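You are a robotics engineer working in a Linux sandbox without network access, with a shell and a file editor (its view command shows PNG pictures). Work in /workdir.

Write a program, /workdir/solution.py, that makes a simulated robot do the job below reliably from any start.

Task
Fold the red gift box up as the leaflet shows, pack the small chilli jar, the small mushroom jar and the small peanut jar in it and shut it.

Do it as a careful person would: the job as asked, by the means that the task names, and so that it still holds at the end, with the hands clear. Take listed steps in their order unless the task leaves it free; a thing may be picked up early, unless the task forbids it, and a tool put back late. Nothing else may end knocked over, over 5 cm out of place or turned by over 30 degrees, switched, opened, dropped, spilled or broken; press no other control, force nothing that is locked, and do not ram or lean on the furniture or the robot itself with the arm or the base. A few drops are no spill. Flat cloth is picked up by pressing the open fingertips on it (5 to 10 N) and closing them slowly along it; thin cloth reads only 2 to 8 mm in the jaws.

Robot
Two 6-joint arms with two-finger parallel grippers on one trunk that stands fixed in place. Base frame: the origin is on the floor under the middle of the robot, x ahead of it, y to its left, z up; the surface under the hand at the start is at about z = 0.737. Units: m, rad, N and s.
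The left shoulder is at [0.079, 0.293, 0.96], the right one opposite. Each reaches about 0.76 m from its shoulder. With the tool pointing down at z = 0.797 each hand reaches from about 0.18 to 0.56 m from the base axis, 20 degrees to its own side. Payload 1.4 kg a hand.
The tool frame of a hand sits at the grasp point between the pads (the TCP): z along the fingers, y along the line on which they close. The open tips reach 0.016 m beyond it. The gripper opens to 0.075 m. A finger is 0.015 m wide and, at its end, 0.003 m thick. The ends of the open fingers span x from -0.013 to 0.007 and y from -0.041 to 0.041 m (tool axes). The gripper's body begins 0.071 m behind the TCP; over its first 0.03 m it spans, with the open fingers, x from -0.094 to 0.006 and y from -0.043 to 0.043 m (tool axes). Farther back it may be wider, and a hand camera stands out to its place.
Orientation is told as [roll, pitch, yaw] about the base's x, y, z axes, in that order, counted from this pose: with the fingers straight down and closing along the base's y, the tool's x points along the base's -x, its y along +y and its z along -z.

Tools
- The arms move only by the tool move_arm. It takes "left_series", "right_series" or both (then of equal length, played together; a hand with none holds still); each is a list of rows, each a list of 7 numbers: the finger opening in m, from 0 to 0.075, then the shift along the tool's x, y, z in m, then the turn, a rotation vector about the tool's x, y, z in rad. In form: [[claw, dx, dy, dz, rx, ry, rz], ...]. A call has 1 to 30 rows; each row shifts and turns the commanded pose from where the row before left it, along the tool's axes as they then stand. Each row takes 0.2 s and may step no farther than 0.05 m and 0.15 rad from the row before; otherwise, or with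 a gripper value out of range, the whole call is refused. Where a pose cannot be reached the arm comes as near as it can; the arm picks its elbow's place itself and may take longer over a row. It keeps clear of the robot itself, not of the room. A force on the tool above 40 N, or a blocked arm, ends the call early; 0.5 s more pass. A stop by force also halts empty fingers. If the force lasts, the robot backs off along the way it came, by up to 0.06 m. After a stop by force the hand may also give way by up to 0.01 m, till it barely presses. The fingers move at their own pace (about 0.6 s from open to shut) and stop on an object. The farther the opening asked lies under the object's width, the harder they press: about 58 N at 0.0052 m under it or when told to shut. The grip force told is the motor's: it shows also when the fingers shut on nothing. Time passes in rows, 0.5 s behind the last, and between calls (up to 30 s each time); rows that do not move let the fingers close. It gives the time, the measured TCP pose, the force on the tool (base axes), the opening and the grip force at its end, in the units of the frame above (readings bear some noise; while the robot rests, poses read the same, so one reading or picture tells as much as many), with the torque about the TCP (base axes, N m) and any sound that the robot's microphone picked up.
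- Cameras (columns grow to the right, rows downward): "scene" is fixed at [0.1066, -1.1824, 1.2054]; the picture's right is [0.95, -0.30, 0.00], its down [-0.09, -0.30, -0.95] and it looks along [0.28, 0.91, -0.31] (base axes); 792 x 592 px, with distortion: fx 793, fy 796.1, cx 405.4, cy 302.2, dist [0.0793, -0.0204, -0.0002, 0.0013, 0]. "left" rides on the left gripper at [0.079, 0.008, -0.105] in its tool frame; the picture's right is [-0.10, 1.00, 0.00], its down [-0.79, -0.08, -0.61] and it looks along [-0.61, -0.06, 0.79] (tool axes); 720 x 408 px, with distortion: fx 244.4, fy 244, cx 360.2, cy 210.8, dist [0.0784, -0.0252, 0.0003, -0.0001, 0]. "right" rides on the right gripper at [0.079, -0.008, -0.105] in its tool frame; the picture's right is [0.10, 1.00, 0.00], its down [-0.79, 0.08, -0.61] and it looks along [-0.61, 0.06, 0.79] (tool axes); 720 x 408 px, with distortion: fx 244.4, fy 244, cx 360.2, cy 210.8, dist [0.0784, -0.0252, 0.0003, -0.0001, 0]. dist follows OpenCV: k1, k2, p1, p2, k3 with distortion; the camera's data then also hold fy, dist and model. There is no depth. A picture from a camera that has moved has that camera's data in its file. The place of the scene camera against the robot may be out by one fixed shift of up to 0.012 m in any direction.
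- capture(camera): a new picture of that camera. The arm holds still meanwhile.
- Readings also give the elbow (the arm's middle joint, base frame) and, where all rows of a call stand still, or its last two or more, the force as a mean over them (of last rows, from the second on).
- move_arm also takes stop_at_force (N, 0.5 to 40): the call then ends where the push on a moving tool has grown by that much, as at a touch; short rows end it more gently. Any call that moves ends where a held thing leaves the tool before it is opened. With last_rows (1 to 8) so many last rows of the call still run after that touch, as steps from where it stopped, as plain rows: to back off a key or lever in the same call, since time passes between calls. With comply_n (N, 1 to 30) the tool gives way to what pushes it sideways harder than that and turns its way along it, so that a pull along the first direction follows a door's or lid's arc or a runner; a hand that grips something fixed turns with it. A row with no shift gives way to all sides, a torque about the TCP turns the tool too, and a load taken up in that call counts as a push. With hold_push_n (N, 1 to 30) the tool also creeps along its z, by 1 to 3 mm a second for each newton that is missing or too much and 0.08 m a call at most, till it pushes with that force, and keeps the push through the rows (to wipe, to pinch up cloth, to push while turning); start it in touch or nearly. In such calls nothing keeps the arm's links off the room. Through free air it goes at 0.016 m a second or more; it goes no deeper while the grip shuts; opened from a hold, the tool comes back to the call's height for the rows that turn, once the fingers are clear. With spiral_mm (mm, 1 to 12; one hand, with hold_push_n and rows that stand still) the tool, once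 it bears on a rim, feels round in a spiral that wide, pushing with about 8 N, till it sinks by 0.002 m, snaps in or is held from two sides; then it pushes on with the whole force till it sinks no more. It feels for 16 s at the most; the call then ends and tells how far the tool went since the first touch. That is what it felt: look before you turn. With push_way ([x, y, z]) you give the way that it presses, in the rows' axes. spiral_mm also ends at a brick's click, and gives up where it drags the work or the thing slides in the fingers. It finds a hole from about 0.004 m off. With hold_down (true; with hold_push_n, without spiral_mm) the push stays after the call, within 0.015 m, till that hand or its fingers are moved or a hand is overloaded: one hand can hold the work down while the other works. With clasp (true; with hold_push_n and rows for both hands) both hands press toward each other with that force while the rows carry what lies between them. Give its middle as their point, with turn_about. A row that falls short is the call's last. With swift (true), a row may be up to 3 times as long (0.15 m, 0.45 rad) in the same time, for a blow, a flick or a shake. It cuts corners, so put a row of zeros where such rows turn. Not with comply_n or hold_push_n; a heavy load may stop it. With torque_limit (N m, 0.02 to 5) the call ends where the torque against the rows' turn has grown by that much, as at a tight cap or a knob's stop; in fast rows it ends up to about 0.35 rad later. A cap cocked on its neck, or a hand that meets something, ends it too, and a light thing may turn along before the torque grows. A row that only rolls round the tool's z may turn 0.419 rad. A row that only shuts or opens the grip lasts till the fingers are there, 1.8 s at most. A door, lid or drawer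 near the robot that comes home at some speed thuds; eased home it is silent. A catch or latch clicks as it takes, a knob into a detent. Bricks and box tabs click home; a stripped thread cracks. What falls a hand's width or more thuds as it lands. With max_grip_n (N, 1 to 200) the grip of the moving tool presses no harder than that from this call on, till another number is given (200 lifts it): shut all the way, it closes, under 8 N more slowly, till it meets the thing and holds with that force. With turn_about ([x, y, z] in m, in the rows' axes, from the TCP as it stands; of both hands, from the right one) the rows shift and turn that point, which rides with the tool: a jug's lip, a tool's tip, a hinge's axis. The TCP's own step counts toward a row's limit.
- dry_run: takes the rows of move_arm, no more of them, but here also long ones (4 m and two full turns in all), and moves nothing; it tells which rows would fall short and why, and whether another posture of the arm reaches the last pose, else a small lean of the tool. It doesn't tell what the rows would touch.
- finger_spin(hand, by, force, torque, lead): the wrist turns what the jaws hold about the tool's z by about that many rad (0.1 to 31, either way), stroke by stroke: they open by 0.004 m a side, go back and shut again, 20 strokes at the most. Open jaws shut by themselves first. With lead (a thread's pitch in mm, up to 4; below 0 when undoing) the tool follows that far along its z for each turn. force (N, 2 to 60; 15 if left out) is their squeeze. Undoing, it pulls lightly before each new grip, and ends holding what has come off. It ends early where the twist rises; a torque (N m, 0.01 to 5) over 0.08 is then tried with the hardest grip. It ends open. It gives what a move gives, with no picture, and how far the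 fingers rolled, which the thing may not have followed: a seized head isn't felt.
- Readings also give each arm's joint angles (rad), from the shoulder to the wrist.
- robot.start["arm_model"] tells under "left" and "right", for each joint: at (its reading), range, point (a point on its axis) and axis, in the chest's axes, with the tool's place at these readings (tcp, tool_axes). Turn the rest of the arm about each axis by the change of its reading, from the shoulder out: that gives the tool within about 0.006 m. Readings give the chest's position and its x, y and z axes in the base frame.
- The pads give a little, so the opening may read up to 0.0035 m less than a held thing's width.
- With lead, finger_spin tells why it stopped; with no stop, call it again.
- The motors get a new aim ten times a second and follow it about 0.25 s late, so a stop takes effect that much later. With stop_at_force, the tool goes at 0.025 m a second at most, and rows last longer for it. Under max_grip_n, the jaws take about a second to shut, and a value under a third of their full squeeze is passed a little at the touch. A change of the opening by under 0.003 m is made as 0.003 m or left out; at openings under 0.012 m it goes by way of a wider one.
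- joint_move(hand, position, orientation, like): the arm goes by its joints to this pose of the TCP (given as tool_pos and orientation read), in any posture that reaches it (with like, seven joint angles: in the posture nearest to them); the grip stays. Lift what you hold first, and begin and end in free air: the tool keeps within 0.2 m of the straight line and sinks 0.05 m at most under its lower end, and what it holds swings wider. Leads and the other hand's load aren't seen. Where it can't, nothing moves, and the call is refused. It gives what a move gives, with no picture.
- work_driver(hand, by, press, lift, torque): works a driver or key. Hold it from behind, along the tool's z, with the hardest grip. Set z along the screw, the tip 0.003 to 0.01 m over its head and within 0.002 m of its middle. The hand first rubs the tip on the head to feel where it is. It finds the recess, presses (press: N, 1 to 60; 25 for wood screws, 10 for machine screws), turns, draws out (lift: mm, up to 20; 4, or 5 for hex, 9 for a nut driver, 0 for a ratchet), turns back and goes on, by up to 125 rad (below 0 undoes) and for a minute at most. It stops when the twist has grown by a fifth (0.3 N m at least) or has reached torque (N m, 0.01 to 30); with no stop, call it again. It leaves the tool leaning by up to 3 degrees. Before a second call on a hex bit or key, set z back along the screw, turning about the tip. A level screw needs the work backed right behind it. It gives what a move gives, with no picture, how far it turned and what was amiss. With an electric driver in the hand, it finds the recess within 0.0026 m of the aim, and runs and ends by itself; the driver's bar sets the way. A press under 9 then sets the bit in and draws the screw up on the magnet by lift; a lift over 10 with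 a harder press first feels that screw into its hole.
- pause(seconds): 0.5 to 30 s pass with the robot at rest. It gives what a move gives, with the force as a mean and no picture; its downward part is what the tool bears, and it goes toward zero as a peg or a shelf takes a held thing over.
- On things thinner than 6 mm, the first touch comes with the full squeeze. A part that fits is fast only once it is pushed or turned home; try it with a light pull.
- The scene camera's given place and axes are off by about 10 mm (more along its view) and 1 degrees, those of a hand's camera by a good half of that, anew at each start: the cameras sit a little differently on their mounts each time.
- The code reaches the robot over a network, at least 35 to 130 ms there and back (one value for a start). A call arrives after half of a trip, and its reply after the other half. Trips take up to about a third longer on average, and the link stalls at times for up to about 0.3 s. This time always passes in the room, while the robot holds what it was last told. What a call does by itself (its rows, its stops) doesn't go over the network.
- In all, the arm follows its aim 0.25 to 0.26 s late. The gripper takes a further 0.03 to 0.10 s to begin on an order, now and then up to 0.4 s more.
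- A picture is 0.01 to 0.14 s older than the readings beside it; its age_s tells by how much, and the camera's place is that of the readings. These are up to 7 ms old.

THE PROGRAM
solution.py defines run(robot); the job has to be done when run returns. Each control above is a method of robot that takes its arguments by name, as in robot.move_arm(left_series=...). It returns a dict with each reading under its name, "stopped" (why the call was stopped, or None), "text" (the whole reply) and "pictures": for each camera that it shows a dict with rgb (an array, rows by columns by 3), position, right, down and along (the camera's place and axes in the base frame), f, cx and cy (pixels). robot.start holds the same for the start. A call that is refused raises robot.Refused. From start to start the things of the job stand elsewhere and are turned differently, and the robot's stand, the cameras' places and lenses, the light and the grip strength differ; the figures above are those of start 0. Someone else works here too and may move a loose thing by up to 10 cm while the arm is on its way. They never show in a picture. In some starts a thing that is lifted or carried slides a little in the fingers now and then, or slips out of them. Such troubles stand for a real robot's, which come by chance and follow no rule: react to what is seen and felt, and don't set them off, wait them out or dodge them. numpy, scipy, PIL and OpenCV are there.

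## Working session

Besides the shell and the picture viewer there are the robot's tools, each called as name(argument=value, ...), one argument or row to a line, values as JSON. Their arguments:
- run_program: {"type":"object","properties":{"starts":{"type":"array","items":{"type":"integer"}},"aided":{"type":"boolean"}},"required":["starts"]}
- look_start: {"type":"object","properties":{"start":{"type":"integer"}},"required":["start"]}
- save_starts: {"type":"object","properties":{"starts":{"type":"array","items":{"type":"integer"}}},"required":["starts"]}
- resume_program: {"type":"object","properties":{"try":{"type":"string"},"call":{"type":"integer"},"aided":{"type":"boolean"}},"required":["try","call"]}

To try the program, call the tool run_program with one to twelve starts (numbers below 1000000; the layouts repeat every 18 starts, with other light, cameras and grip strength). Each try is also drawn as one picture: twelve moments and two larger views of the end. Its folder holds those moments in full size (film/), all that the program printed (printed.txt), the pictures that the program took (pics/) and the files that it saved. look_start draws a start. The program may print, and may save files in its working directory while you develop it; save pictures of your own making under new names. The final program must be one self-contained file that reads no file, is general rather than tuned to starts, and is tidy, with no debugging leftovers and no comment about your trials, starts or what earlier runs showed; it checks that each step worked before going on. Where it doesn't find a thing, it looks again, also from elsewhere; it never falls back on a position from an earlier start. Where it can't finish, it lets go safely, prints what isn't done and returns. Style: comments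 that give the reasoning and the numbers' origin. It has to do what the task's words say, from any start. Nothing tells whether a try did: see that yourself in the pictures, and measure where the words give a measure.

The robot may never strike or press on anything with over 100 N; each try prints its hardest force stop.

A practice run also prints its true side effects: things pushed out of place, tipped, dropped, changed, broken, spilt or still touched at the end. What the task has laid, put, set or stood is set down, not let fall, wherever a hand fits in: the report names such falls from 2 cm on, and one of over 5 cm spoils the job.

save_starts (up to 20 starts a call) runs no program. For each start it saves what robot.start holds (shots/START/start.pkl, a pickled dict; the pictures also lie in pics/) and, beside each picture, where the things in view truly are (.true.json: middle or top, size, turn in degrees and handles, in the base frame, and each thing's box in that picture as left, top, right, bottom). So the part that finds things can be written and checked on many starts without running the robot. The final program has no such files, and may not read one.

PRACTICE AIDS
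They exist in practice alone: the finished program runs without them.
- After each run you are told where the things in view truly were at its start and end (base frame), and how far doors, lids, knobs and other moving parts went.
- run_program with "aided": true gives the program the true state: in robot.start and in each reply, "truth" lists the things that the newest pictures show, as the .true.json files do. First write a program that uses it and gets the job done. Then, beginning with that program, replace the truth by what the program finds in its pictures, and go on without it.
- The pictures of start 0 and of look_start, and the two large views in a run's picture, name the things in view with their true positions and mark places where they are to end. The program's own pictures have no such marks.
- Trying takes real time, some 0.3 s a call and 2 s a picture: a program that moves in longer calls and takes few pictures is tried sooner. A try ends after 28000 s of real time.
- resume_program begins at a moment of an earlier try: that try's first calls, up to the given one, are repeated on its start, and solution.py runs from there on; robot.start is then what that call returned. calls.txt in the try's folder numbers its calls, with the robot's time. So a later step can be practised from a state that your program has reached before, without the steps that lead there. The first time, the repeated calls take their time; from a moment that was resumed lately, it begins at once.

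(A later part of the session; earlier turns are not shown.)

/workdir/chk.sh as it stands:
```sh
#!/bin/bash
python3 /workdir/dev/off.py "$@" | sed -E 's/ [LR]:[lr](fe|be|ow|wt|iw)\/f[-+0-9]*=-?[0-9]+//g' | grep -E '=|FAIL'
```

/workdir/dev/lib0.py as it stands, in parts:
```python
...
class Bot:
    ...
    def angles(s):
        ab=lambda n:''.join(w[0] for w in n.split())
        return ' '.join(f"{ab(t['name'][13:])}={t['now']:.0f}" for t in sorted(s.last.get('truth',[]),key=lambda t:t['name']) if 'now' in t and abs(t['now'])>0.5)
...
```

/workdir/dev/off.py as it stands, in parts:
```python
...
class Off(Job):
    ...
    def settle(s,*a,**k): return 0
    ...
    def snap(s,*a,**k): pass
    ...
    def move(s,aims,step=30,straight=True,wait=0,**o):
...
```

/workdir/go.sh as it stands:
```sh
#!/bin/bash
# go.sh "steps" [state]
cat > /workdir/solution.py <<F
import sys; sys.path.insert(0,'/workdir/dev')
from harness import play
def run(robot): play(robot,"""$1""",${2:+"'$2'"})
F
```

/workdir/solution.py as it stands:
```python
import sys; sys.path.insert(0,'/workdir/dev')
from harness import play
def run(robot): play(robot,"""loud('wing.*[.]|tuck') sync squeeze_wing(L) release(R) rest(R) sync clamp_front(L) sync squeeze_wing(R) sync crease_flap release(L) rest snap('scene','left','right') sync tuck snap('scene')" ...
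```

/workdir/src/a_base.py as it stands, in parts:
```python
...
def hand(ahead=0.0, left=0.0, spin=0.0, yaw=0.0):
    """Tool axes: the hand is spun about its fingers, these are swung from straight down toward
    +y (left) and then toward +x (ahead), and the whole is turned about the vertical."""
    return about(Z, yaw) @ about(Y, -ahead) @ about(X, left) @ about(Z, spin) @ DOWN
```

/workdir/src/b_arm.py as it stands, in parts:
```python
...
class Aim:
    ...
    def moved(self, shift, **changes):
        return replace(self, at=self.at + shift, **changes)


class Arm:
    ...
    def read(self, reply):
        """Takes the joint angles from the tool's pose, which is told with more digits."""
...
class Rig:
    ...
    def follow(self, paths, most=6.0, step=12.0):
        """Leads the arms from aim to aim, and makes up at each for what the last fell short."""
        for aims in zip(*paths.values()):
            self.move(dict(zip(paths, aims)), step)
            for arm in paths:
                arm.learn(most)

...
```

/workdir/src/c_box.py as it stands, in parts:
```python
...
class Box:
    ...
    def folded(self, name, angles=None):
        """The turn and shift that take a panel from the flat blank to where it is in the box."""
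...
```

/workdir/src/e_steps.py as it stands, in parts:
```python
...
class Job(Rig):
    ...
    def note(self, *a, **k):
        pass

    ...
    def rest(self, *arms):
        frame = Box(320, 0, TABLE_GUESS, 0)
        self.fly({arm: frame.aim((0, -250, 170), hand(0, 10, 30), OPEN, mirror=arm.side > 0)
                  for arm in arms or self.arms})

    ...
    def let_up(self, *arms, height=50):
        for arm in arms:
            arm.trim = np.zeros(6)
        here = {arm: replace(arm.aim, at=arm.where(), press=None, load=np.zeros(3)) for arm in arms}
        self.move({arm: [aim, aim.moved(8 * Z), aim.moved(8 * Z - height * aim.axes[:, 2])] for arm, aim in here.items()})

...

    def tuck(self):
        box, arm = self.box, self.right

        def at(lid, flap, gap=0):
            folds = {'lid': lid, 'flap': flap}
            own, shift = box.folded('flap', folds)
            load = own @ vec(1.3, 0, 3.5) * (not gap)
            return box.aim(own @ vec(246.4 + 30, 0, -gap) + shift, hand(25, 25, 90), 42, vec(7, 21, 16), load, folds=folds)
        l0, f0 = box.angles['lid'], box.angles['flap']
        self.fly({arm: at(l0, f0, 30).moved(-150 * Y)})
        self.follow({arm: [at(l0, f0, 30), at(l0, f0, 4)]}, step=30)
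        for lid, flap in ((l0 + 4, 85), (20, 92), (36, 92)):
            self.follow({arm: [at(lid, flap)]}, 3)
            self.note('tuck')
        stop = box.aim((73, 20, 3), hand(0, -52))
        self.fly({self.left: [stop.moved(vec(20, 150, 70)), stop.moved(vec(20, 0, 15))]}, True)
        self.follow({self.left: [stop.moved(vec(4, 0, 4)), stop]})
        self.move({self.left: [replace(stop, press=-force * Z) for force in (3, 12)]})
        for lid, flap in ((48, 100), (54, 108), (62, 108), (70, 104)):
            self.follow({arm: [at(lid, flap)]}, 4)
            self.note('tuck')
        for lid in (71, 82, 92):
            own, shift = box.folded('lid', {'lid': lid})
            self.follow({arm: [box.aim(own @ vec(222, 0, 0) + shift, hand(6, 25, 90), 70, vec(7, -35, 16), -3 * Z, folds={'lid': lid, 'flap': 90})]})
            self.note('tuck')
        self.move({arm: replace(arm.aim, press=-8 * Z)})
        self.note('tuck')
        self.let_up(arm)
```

```bash
cd /workdir
python3 - <<'E'
p='src/e_steps.py'; s=open(p).read()
a=s.index("    def tuck(self):")
s=s[:a]+'''    def tuck(self):
        box, arm = self.box, self.right

        def at(lid, flap, gap=0):
            folds = {'back wall': 91, 'lid': lid, 'flap': flap}
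            own, shift = box.folded('flap', folds)
            push = np.interp(flap, (f0, 100), (0, 6.3))
            drag = (min(lid / 14, 1) * 200 - push * (30 + 120 * cos(flap))) / (120 * sin(flap))
            return box.aim(own @ vec(246.4 + 30, 0, -gap) + shift, hand(25, 25, 90), 42, vec(7, 21, 16), own @ vec(drag, 0, push) * (not gap), folds=folds)
        l0, f0 = box.angles['lid'], box.angles['flap']
        self.fly({arm: at(l0, f0, 30).moved(-150 * Y)})
        self.follow({arm: [at(l0, f0, 30), at(l0, f0, 4)]}, step=30)
        self.move({arm: [at(l0 + 10, 80), at(24, 90), at(40, 90)]}, 10)
        self.note('tuck')
        stop = box.aim((68, 15, 3), hand(0, -52))
        self.fly({self.left: [stop.moved(vec(25, 150, 70)), stop.moved(vec(25, 0, 15))]}, True)
        self.follow({self.left: [stop.moved(vec(8, 0, 4)), stop]})
        self.move({self.left: [replace(stop, press=-force * Z) for force in (3, 12)]})
        self.follow({arm: [at(50, 108)]}, 4)
        self.note('tuck')
        self.settle(arm, most=4)
        self.note('tuck')
        self.snap('scene', 'left', 'right')
        for lid, flap in ((62, 108), (70, 104)):
            self.follow({arm: [at(lid, flap)]}, 4)
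            self.note('tuck')
        arm.trim = np.zeros(6)
        for lid in (76, 92):
            own, shift = box.folded('lid', {'lid': lid})
            self.move({arm: [box.aim(own @ vec(222, 0, 0) + shift, hand(6, 25, 90), 70, vec(7, -35, 16), -4 * Z, folds={'lid': lid, 'flap': 90})]}, 8)
            self.note('tuck')
        self.move({arm: replace(arm.aim, press=-12 * Z)})
        self.note('tuck')
        self.let_up(arm)
        self.note('tuck')
        self.let_up(self.left, height=150)
        self.rest()
'''
open(p,'w').write(s)
E
./go.sh "loud('tuck') snap('scene') sync tuck snap('scene','left','right')" 073_start12/s423.pkl
```

```text
(no output)
```

resume_program(
  try="073_start12",
  call=423,
  aided=true,
)

```text
start 12: the program ran to its end; ended at 672 s after 28 calls; force stops 0; side effects: none; picture: runs/074_start12/film.png
truly, at the start (base frame, m): red gift box middle [0.41, 0.004, 0.737], turned -94.0 degrees; small chilli jar middle [0.498, 0.3, 0.755], turned -107.0 degrees; red gift box inside top [0.413, 0.003, 0.738], turned -94.0 degrees; small mushroom jar middle [0.661, 0.23, 0.755], turned -100.0 degrees; small peanut jar middle [0.446, -0.357, 0.755], turned 10.0 degrees; red gift box right front ear middle [0.309, -0.118, 0.737], turned to -0.0 degrees (shut 90.0, open 0.0); red gift box left front ear middle [0.325, 0.137, 0.737], turned to -0.0 degrees (shut 90.0, open 0.0); red gift box front wall middle [0.316, 0.01, 0.737], turned to 0.0 degrees (shut 90.0, open 0.0); red gift box right outer wall middle [0.401, -0.132, 0.737], turned to 0.0 degrees (shut 90.0, open 0.0); red gift box left outer wall middle [0.418, 0.139, 0.737], turned to 0.0 degrees (shut 90.0, open 0.0); red gift box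 left wall top middle [0.421, 0.175, 0.737], turned to 0.0 degrees (shut 90.0, open 0.0); red gift box right wall top middle [0.399, -0.168, 0.737], turned to 0.0 degrees (shut 90.0, open 0.0); red gift box left inner wall middle [0.423, 0.21, 0.737], turned to 0.0 degrees (shut 90.0, open 0.0); red gift box right inner wall middle [0.396, -0.203, 0.737], turned to 0.0 degrees (shut 90.0, open 0.0); red gift box right back ear middle [0.494, -0.129, 0.737], turned to 0.0 degrees (shut 90.0, open 0.0); red gift box left back ear middle [0.51, 0.125, 0.737], turned to 0.0 degrees (shut 90.0, open 0.0)
truly, at the end (base frame, m): red gift box middle [0.38, 0.005, 0.737], turned -86.0 degrees; small chilli jar middle [0.401, 0.053, 0.758], turned -105.0 degrees; small mushroom jar middle [0.364, 0.003, 0.758], turned -90.0 degrees; small peanut jar middle [0.403, -0.041, 0.758], turned 18.0 degrees; red gift box left lid wing middle [0.37, 0.095, 0.821], turned to 92.3 degrees (shut 90.0, open 0.0); red gift box left wall top middle [0.372, 0.104, 0.802], turned to 89.1 degrees (shut 90.0, open 0.0); red gift box right lid wing middle [0.385, -0.087, 0.821], turned to 91.3 degrees (shut 90.0, open 0.0); red gift box right wall top middle [0.388, -0.095, 0.802], turned to 81.9 degrees (shut 90.0, open 0.0); red gift box left outer wall middle [0.372, 0.108, 0.77], turned to 89.6 degrees (shut 90.0, open 0.0); red gift box left inner wall middle [0.372, 0.101, 0.77], turned to 90.3 degrees (shut 90.0, open 0.0); red gift box right outer wall middle [0.388, -0.099, 0.77], turned to 89.6 degrees (shut 90.0, open 0.0); red gift box right inner wall middle [0.387, -0.092, 0.771], turned to 97.4 degrees (shut 90.0, open 0.0); red gift box tuck flap middle [0.318, 0.0, 0.871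], turned to 49.9 degrees (shut 90.0, open 0.0); red gift box lid middle [0.393, 0.006, 0.839], turned to 50.3 degrees (shut 90.0, open 0.0); red gift box front wall middle [0.319, 0.0, 0.769], turned to 90.7 degrees (shut 90.0, open 0.0)
truly, parts that move: red gift box right front ear turns from 90 (shut) to 0 (open) degrees: -0 at the start, -0 to -0 on the way, -0 at the end; red gift box left front ear turns from 90 (shut) to 0 (open) degrees: -0 at the start, -0 to -0 on the way, -0 at the end; red gift box front wall turns from 90 (shut) to 0 (open) degrees: 0 at the start, 0 to 90.8 on the way, 90.7 at the end; red gift box right outer wall turns from 90 (shut) to 0 (open) degrees: 0 at the start, 0 to 89.6 on the way, 89.6 at the end; red gift box left outer wall turns from 90 (shut) to 0 (open) degrees: 0 at the start, 0 to 89.6 on the way, 89.6 at the end; red gift box left wall top turns from 90 (shut) to 0 (open) degrees: 0 at the start, 0 to 89.1 on the way, 89.1 at the end; red gift box right wall top turns from 90 (shut) to 0 (open) degrees: 0 at the start, 0 to 81.9 on the way, 81.9 at the end; red gift box left inner wall turns from 90 (shut) to 0 (open) degrees: 0 at the start, 0 to 90.3 on the way, 90.3 at the end
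428 tuck Le(1,0,-1)F(-0,-0,0) Re(5,-2,1)F(2,0,-4) bw=91 l=41 f=92
433 tuck Le(10,1,2)F(-2,-2,-13) Re(3,-4,0)F(4,0,-3) l=53 f=97 box(8,-1,0,2,0)
437 tuck l=55 f=92
441 tuck Re(2,-5,4)F(3,3,-2) l=63
442 tuck Re(3,4,3)F(4,2,-2) l=69
443 tuck Re(0,1,-3)F(-1,-1,-1) l=75 f=53 box(-3,-7,0,4,0)
444 tuck Re(3,-0,7)F(1,1,-7) l=86 f=45
445 tuck Re(2,3,6)F(1,1,-18) f=39
446 tuck Re(1,2,-1)F(-1,-1,2) fw=91 l=58 f=45
448 == tuck t=57 fw=91 bw=91 l=50 f=50
```

```bash
cd /workdir && python3 -c "
import cv2,glob,pickle,sys,numpy as np
sys.path[:0]=['src','dev']
P=[pickle.load(open(f,'rb'))['pic']['rgb'] for f in sorted(glob.glob('runs/074_start12/c4[34]*.pkl'))[:3]]
a=cv2.resize(P[0][200:404,250:490],None,fx=2,fy=2)
cv2.imwrite('out/a.png',np.hstack([a,P[2]])[...,::-1])"
```

```text
(no output)
```

View /workdir/out/a.png

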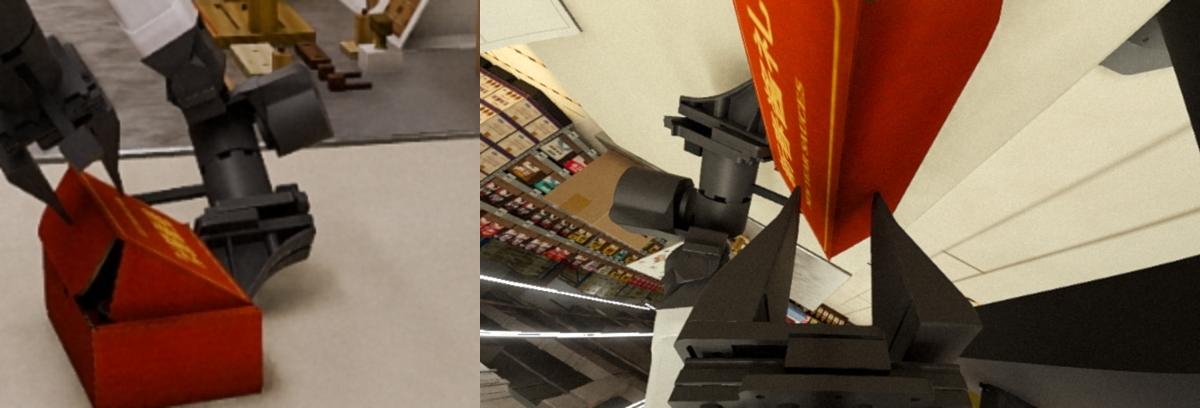

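```bash
cd /workdir
python3 - <<'E'
p='src/e_steps.py'; s=open(p).read()
a=s.index("    def tuck(self):")
s=s[:a]+'''    def tuck(self):
        box, arm = self.box, self.right

        def spots(lid, flap, gap=0):
            folds = {'back wall': 91, 'lid': lid, 'flap': flap}
            return [own @ vec(246.4 + out, 0, -gap) + shift for name, out in (('flap', 30), ('lid', -28)) for own, shift in [box.folded(name, folds)]], folds

        def push(lid, flap, gap=0):
            (front, _), folds = spots(lid, flap, gap)
            return box.aim(front, hand(np.interp(lid, (0, 45), (15, -6)), 25, 90), 56, vec(7, 28, 16), box.folded('lid', folds)[0] @ vec(-4, 0, 1) * (not gap), folds=folds)

        def fork(lid, flap, tight=1.5):
            (front, rear), folds = spots(lid, flap)
            span = rear - front
            return box.aim((front + rear) / 2, hand(np.degrees(np.arctan2(span[2], span[0])), 25, 90), np.linalg.norm(span) - tight, vec(7, 0, 16), vec(1.5, 0, -3.3), folds=folds)
        l0, f0 = box.angles['lid'], box.angles['flap']
        self.fly({arm: push(l0, f0, 30).moved(-150 * Y)})
        self.follow({arm: [push(l0, f0, 30), push(l0, f0, 4)]}, step=30)
        self.move({arm: [push(l0 + 10, 78), push(24, 80), push(45, 78)]}, 10)
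        self.note('tuck')
        for lid, flap in ((46, 80), (50, 95), (53, 110)):
            self.follow({arm: [fork(lid, flap)]}, 2)
            self.note('tuck %.1f %.1f' % (arm.aim.grip, arm.width))
        for lid, flap in ((62, 110), (70, 108)):
            self.follow({arm: [fork(lid, flap)]}, 2)
            self.note('tuck')
        arm.trim = np.zeros(6)
        for lid in (76, 92):
            own, shift = box.folded('lid', {'lid': lid})
            self.move({arm: [box.aim(own @ vec(222, 0, 0) + shift, hand(6, 25, 90), 70, vec(7, -35, 16), -4 * Z, folds={'lid': lid, 'flap': 90})]}, 8)
            self.note('tuck')
        self.move({arm: replace(arm.aim, press=-12 * Z)})
        self.note('tuck')
        self.let_up(arm)
        self.note('tuck')
        self.rest()
'''
open(p,'w').write(s)
E
./chk.sh "tuck" X=383 bw=90 fw=88 fe=90 be=90 ow=90 wt=90 iw=90 lw=93 far=8 f=50
```

```text
tuck:442 {'bw': 91, 'l': 0, 'f': 50} R:f/f+-4=3
tuck:458 {'l': 92, 'f': 90} R:l/f--0=1
```

resume_program(
  try="073_start12",
  call=423,
  aided=true,
)

```text
start 12: the program ran to its end; ended at 662 s after 18 calls; force stops 0; side effects: none; picture: runs/075_start12/film.png
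truly, at the start (base frame, m): red gift box middle [0.41, 0.004, 0.737], turned -94.0 degrees; small chilli jar middle [0.498, 0.3, 0.755], turned -107.0 degrees; red gift box inside top [0.413, 0.003, 0.738], turned -94.0 degrees; small mushroom jar middle [0.661, 0.23, 0.755], turned -100.0 degrees; small peanut jar middle [0.446, -0.357, 0.755], turned 10.0 degrees; red gift box right front ear middle [0.309, -0.118, 0.737], turned to -0.0 degrees (shut 90.0, open 0.0); red gift box left front ear middle [0.325, 0.137, 0.737], turned to -0.0 degrees (shut 90.0, open 0.0); red gift box front wall middle [0.316, 0.01, 0.737], turned to 0.0 degrees (shut 90.0, open 0.0); red gift box right outer wall middle [0.401, -0.132, 0.737], turned to 0.0 degrees (shut 90.0, open 0.0); red gift box left outer wall middle [0.418, 0.139, 0.737], turned to 0.0 degrees (shut 90.0, open 0.0); red gift box left wall top middle [0.421, 0.175, 0.737], turned to 0.0 degrees (shut 90.0, open 0.0); red gift box right wall top middle [0.399, -0.168, 0.737], turned to 0.0 degrees (shut 90.0, open 0.0); red gift box left inner wall middle [0.423, 0.21, 0.737], turned to 0.0 degrees (shut 90.0, open 0.0); red gift box right inner wall middle [0.396, -0.203, 0.737], turned to 0.0 degrees (shut 90.0, open 0.0); red gift box right back ear middle [0.494, -0.129, 0.737], turned to 0.0 degrees (shut 90.0, open 0.0); red gift box left back ear middle [0.51, 0.125, 0.737], turned to 0.0 degrees (shut 90.0, open 0.0)
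truly, at the end (base frame, m): red gift box middle [0.399, 0.009, 0.737], turned -88.0 degrees; small mushroom jar middle [0.382, 0.008, 0.758], turned -94.0 degrees; red gift box left lid wing middle [0.394, 0.1, 0.82], turned to 92.3 degrees (shut 90.0, open 0.0); red gift box left wall top middle [0.397, 0.109, 0.802], turned to 89.0 degrees (shut 90.0, open 0.0); red gift box right lid wing middle [0.399, -0.083, 0.82], turned to 91.3 degrees (shut 90.0, open 0.0); red gift box right wall top middle [0.402, -0.091, 0.802], turned to 81.8 degrees (shut 90.0, open 0.0); red gift box left outer wall middle [0.396, 0.112, 0.77], turned to 89.6 degrees (shut 90.0, open 0.0); red gift box left inner wall middle [0.397, 0.105, 0.77], turned to 90.3 degrees (shut 90.0, open 0.0); red gift box right outer wall middle [0.402, -0.095, 0.77], turned to 89.6 degrees (shut 90.0, open 0.0); red gift box right inner wall middle [0.402, -0.087, 0.771], turned to 97.5 degrees (shut 90.0, open 0.0); red gift box tuck flap middle [0.336, 0.007, 0.874], turned to 38.0 degrees (shut 90.0, open 0.0); red gift box lid middle [0.412, 0.009, 0.838], turned to 51.6 degrees (shut 90.0, open 0.0); red gift box front wall middle [0.338, 0.007, 0.769], turned to 90.6 degrees (shut 90.0, open 0.0)
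truly, parts that move: red gift box right front ear turns from 90 (shut) to 0 (open) degrees: -0 at the start, -0 to 89.6 on the way, 89.6 at the end; red gift box left front ear turns from 90 (shut) to 0 (open) degrees: -0 at the start, -0 to 89.6 on the way, 89.6 at the end; red gift box front wall turns from 90 (shut) to 0 (open) degrees: 0 at the start, 0 to 90.6 on the way, 90.6 at the end; red gift box right outer wall turns from 90 (shut) to 0 (open) degrees: 0 at the start, 0 to 89.6 on the way, 89.6 at the end; red gift box left outer wall turns from 90 (shut) to 0 (open) degrees: 0 at the start, 0 to 89.6 on the way, 89.6 at the end; red gift box left wall top turns from 90 (shut) to 0 (open) degrees: 0 at the start, 0 to 89.1 on the way, 89 at the end; red gift box right wall top turns from 90 (shut) to 0 (open) degrees: 0 at the start, 0 to 81.9 on the way, 81.8 at the end; red gift box left inner wall turns from 90 (shut) to 0 (open) degrees: 0 at the start, 0 to 90.3 on the way, 90.3 at the end
428 tuck Le(1,0,-1)F(-0,-0,0) Re(5,-3,0)F(1,1,-4) bw=91 l=49 f=74
429 tuck 44.9 45.0 Re(4,-1,-5)F(1,0,-3) l=54 f=65 box(8,-0,0,-0,0)
430 tuck 39.9 40.0 Re(-2,-2,-1)F(1,-0,-2) l=59 f=63
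431 tuck 34.3 34.1 Re(-7,-3,-4)F(1,-0,-1) l=65 box(12,-0,0,-0,0)
432 tuck Re(-2,-3,-4)F(-0,-1,0) l=72 box(15,-0,0,-0,0)
433 tuck Re(-3,-2,-3)F(0,-1,-0) l=79 f=60
434 tuck Re(1,-6,-5)F(-1,-0,-2) f=49
435 tuck Re(2,-4,6)F(1,2,-8) l=87 f=36
436 tuck Re(0,-1,6)F(1,1,-19) f=30
437 tuck Re(3,1,0)F(-1,-0,1) l=60 f=38
438 == tuck t=34 bw=91 l=60 f=38 box(16,-3,0,1,0)
```

```bash
cd /workdir && ls && wc -l src/*.py dev/*.py
```

```text
chk.sh
dev
go.sh
out
pics
runs
shots
solution.py
src
start0
   55 src/a_base.py
  283 src/b_arm.py
  150 src/c_box.py
  174 src/d_see.py
  460 src/e_steps.py
   49 dev/chk.py
   25 dev/common.py
   60 dev/fit0.py
   21 dev/fit1.py
   32 dev/fit2.py
   31 dev/fit3.py
   38 dev/fit4.py
   17 dev/fit5.py
   21 dev/geo.py
   79 dev/harness.py
   29 dev/kin.py
   73 dev/lib0.py
   87 dev/off.py
   16 dev/sheet.py
   10 dev/t.py
   13 dev/t2.py
   22 dev/t_cal.py
   12 dev/v.py
   17 dev/x.py
 1774 total
```

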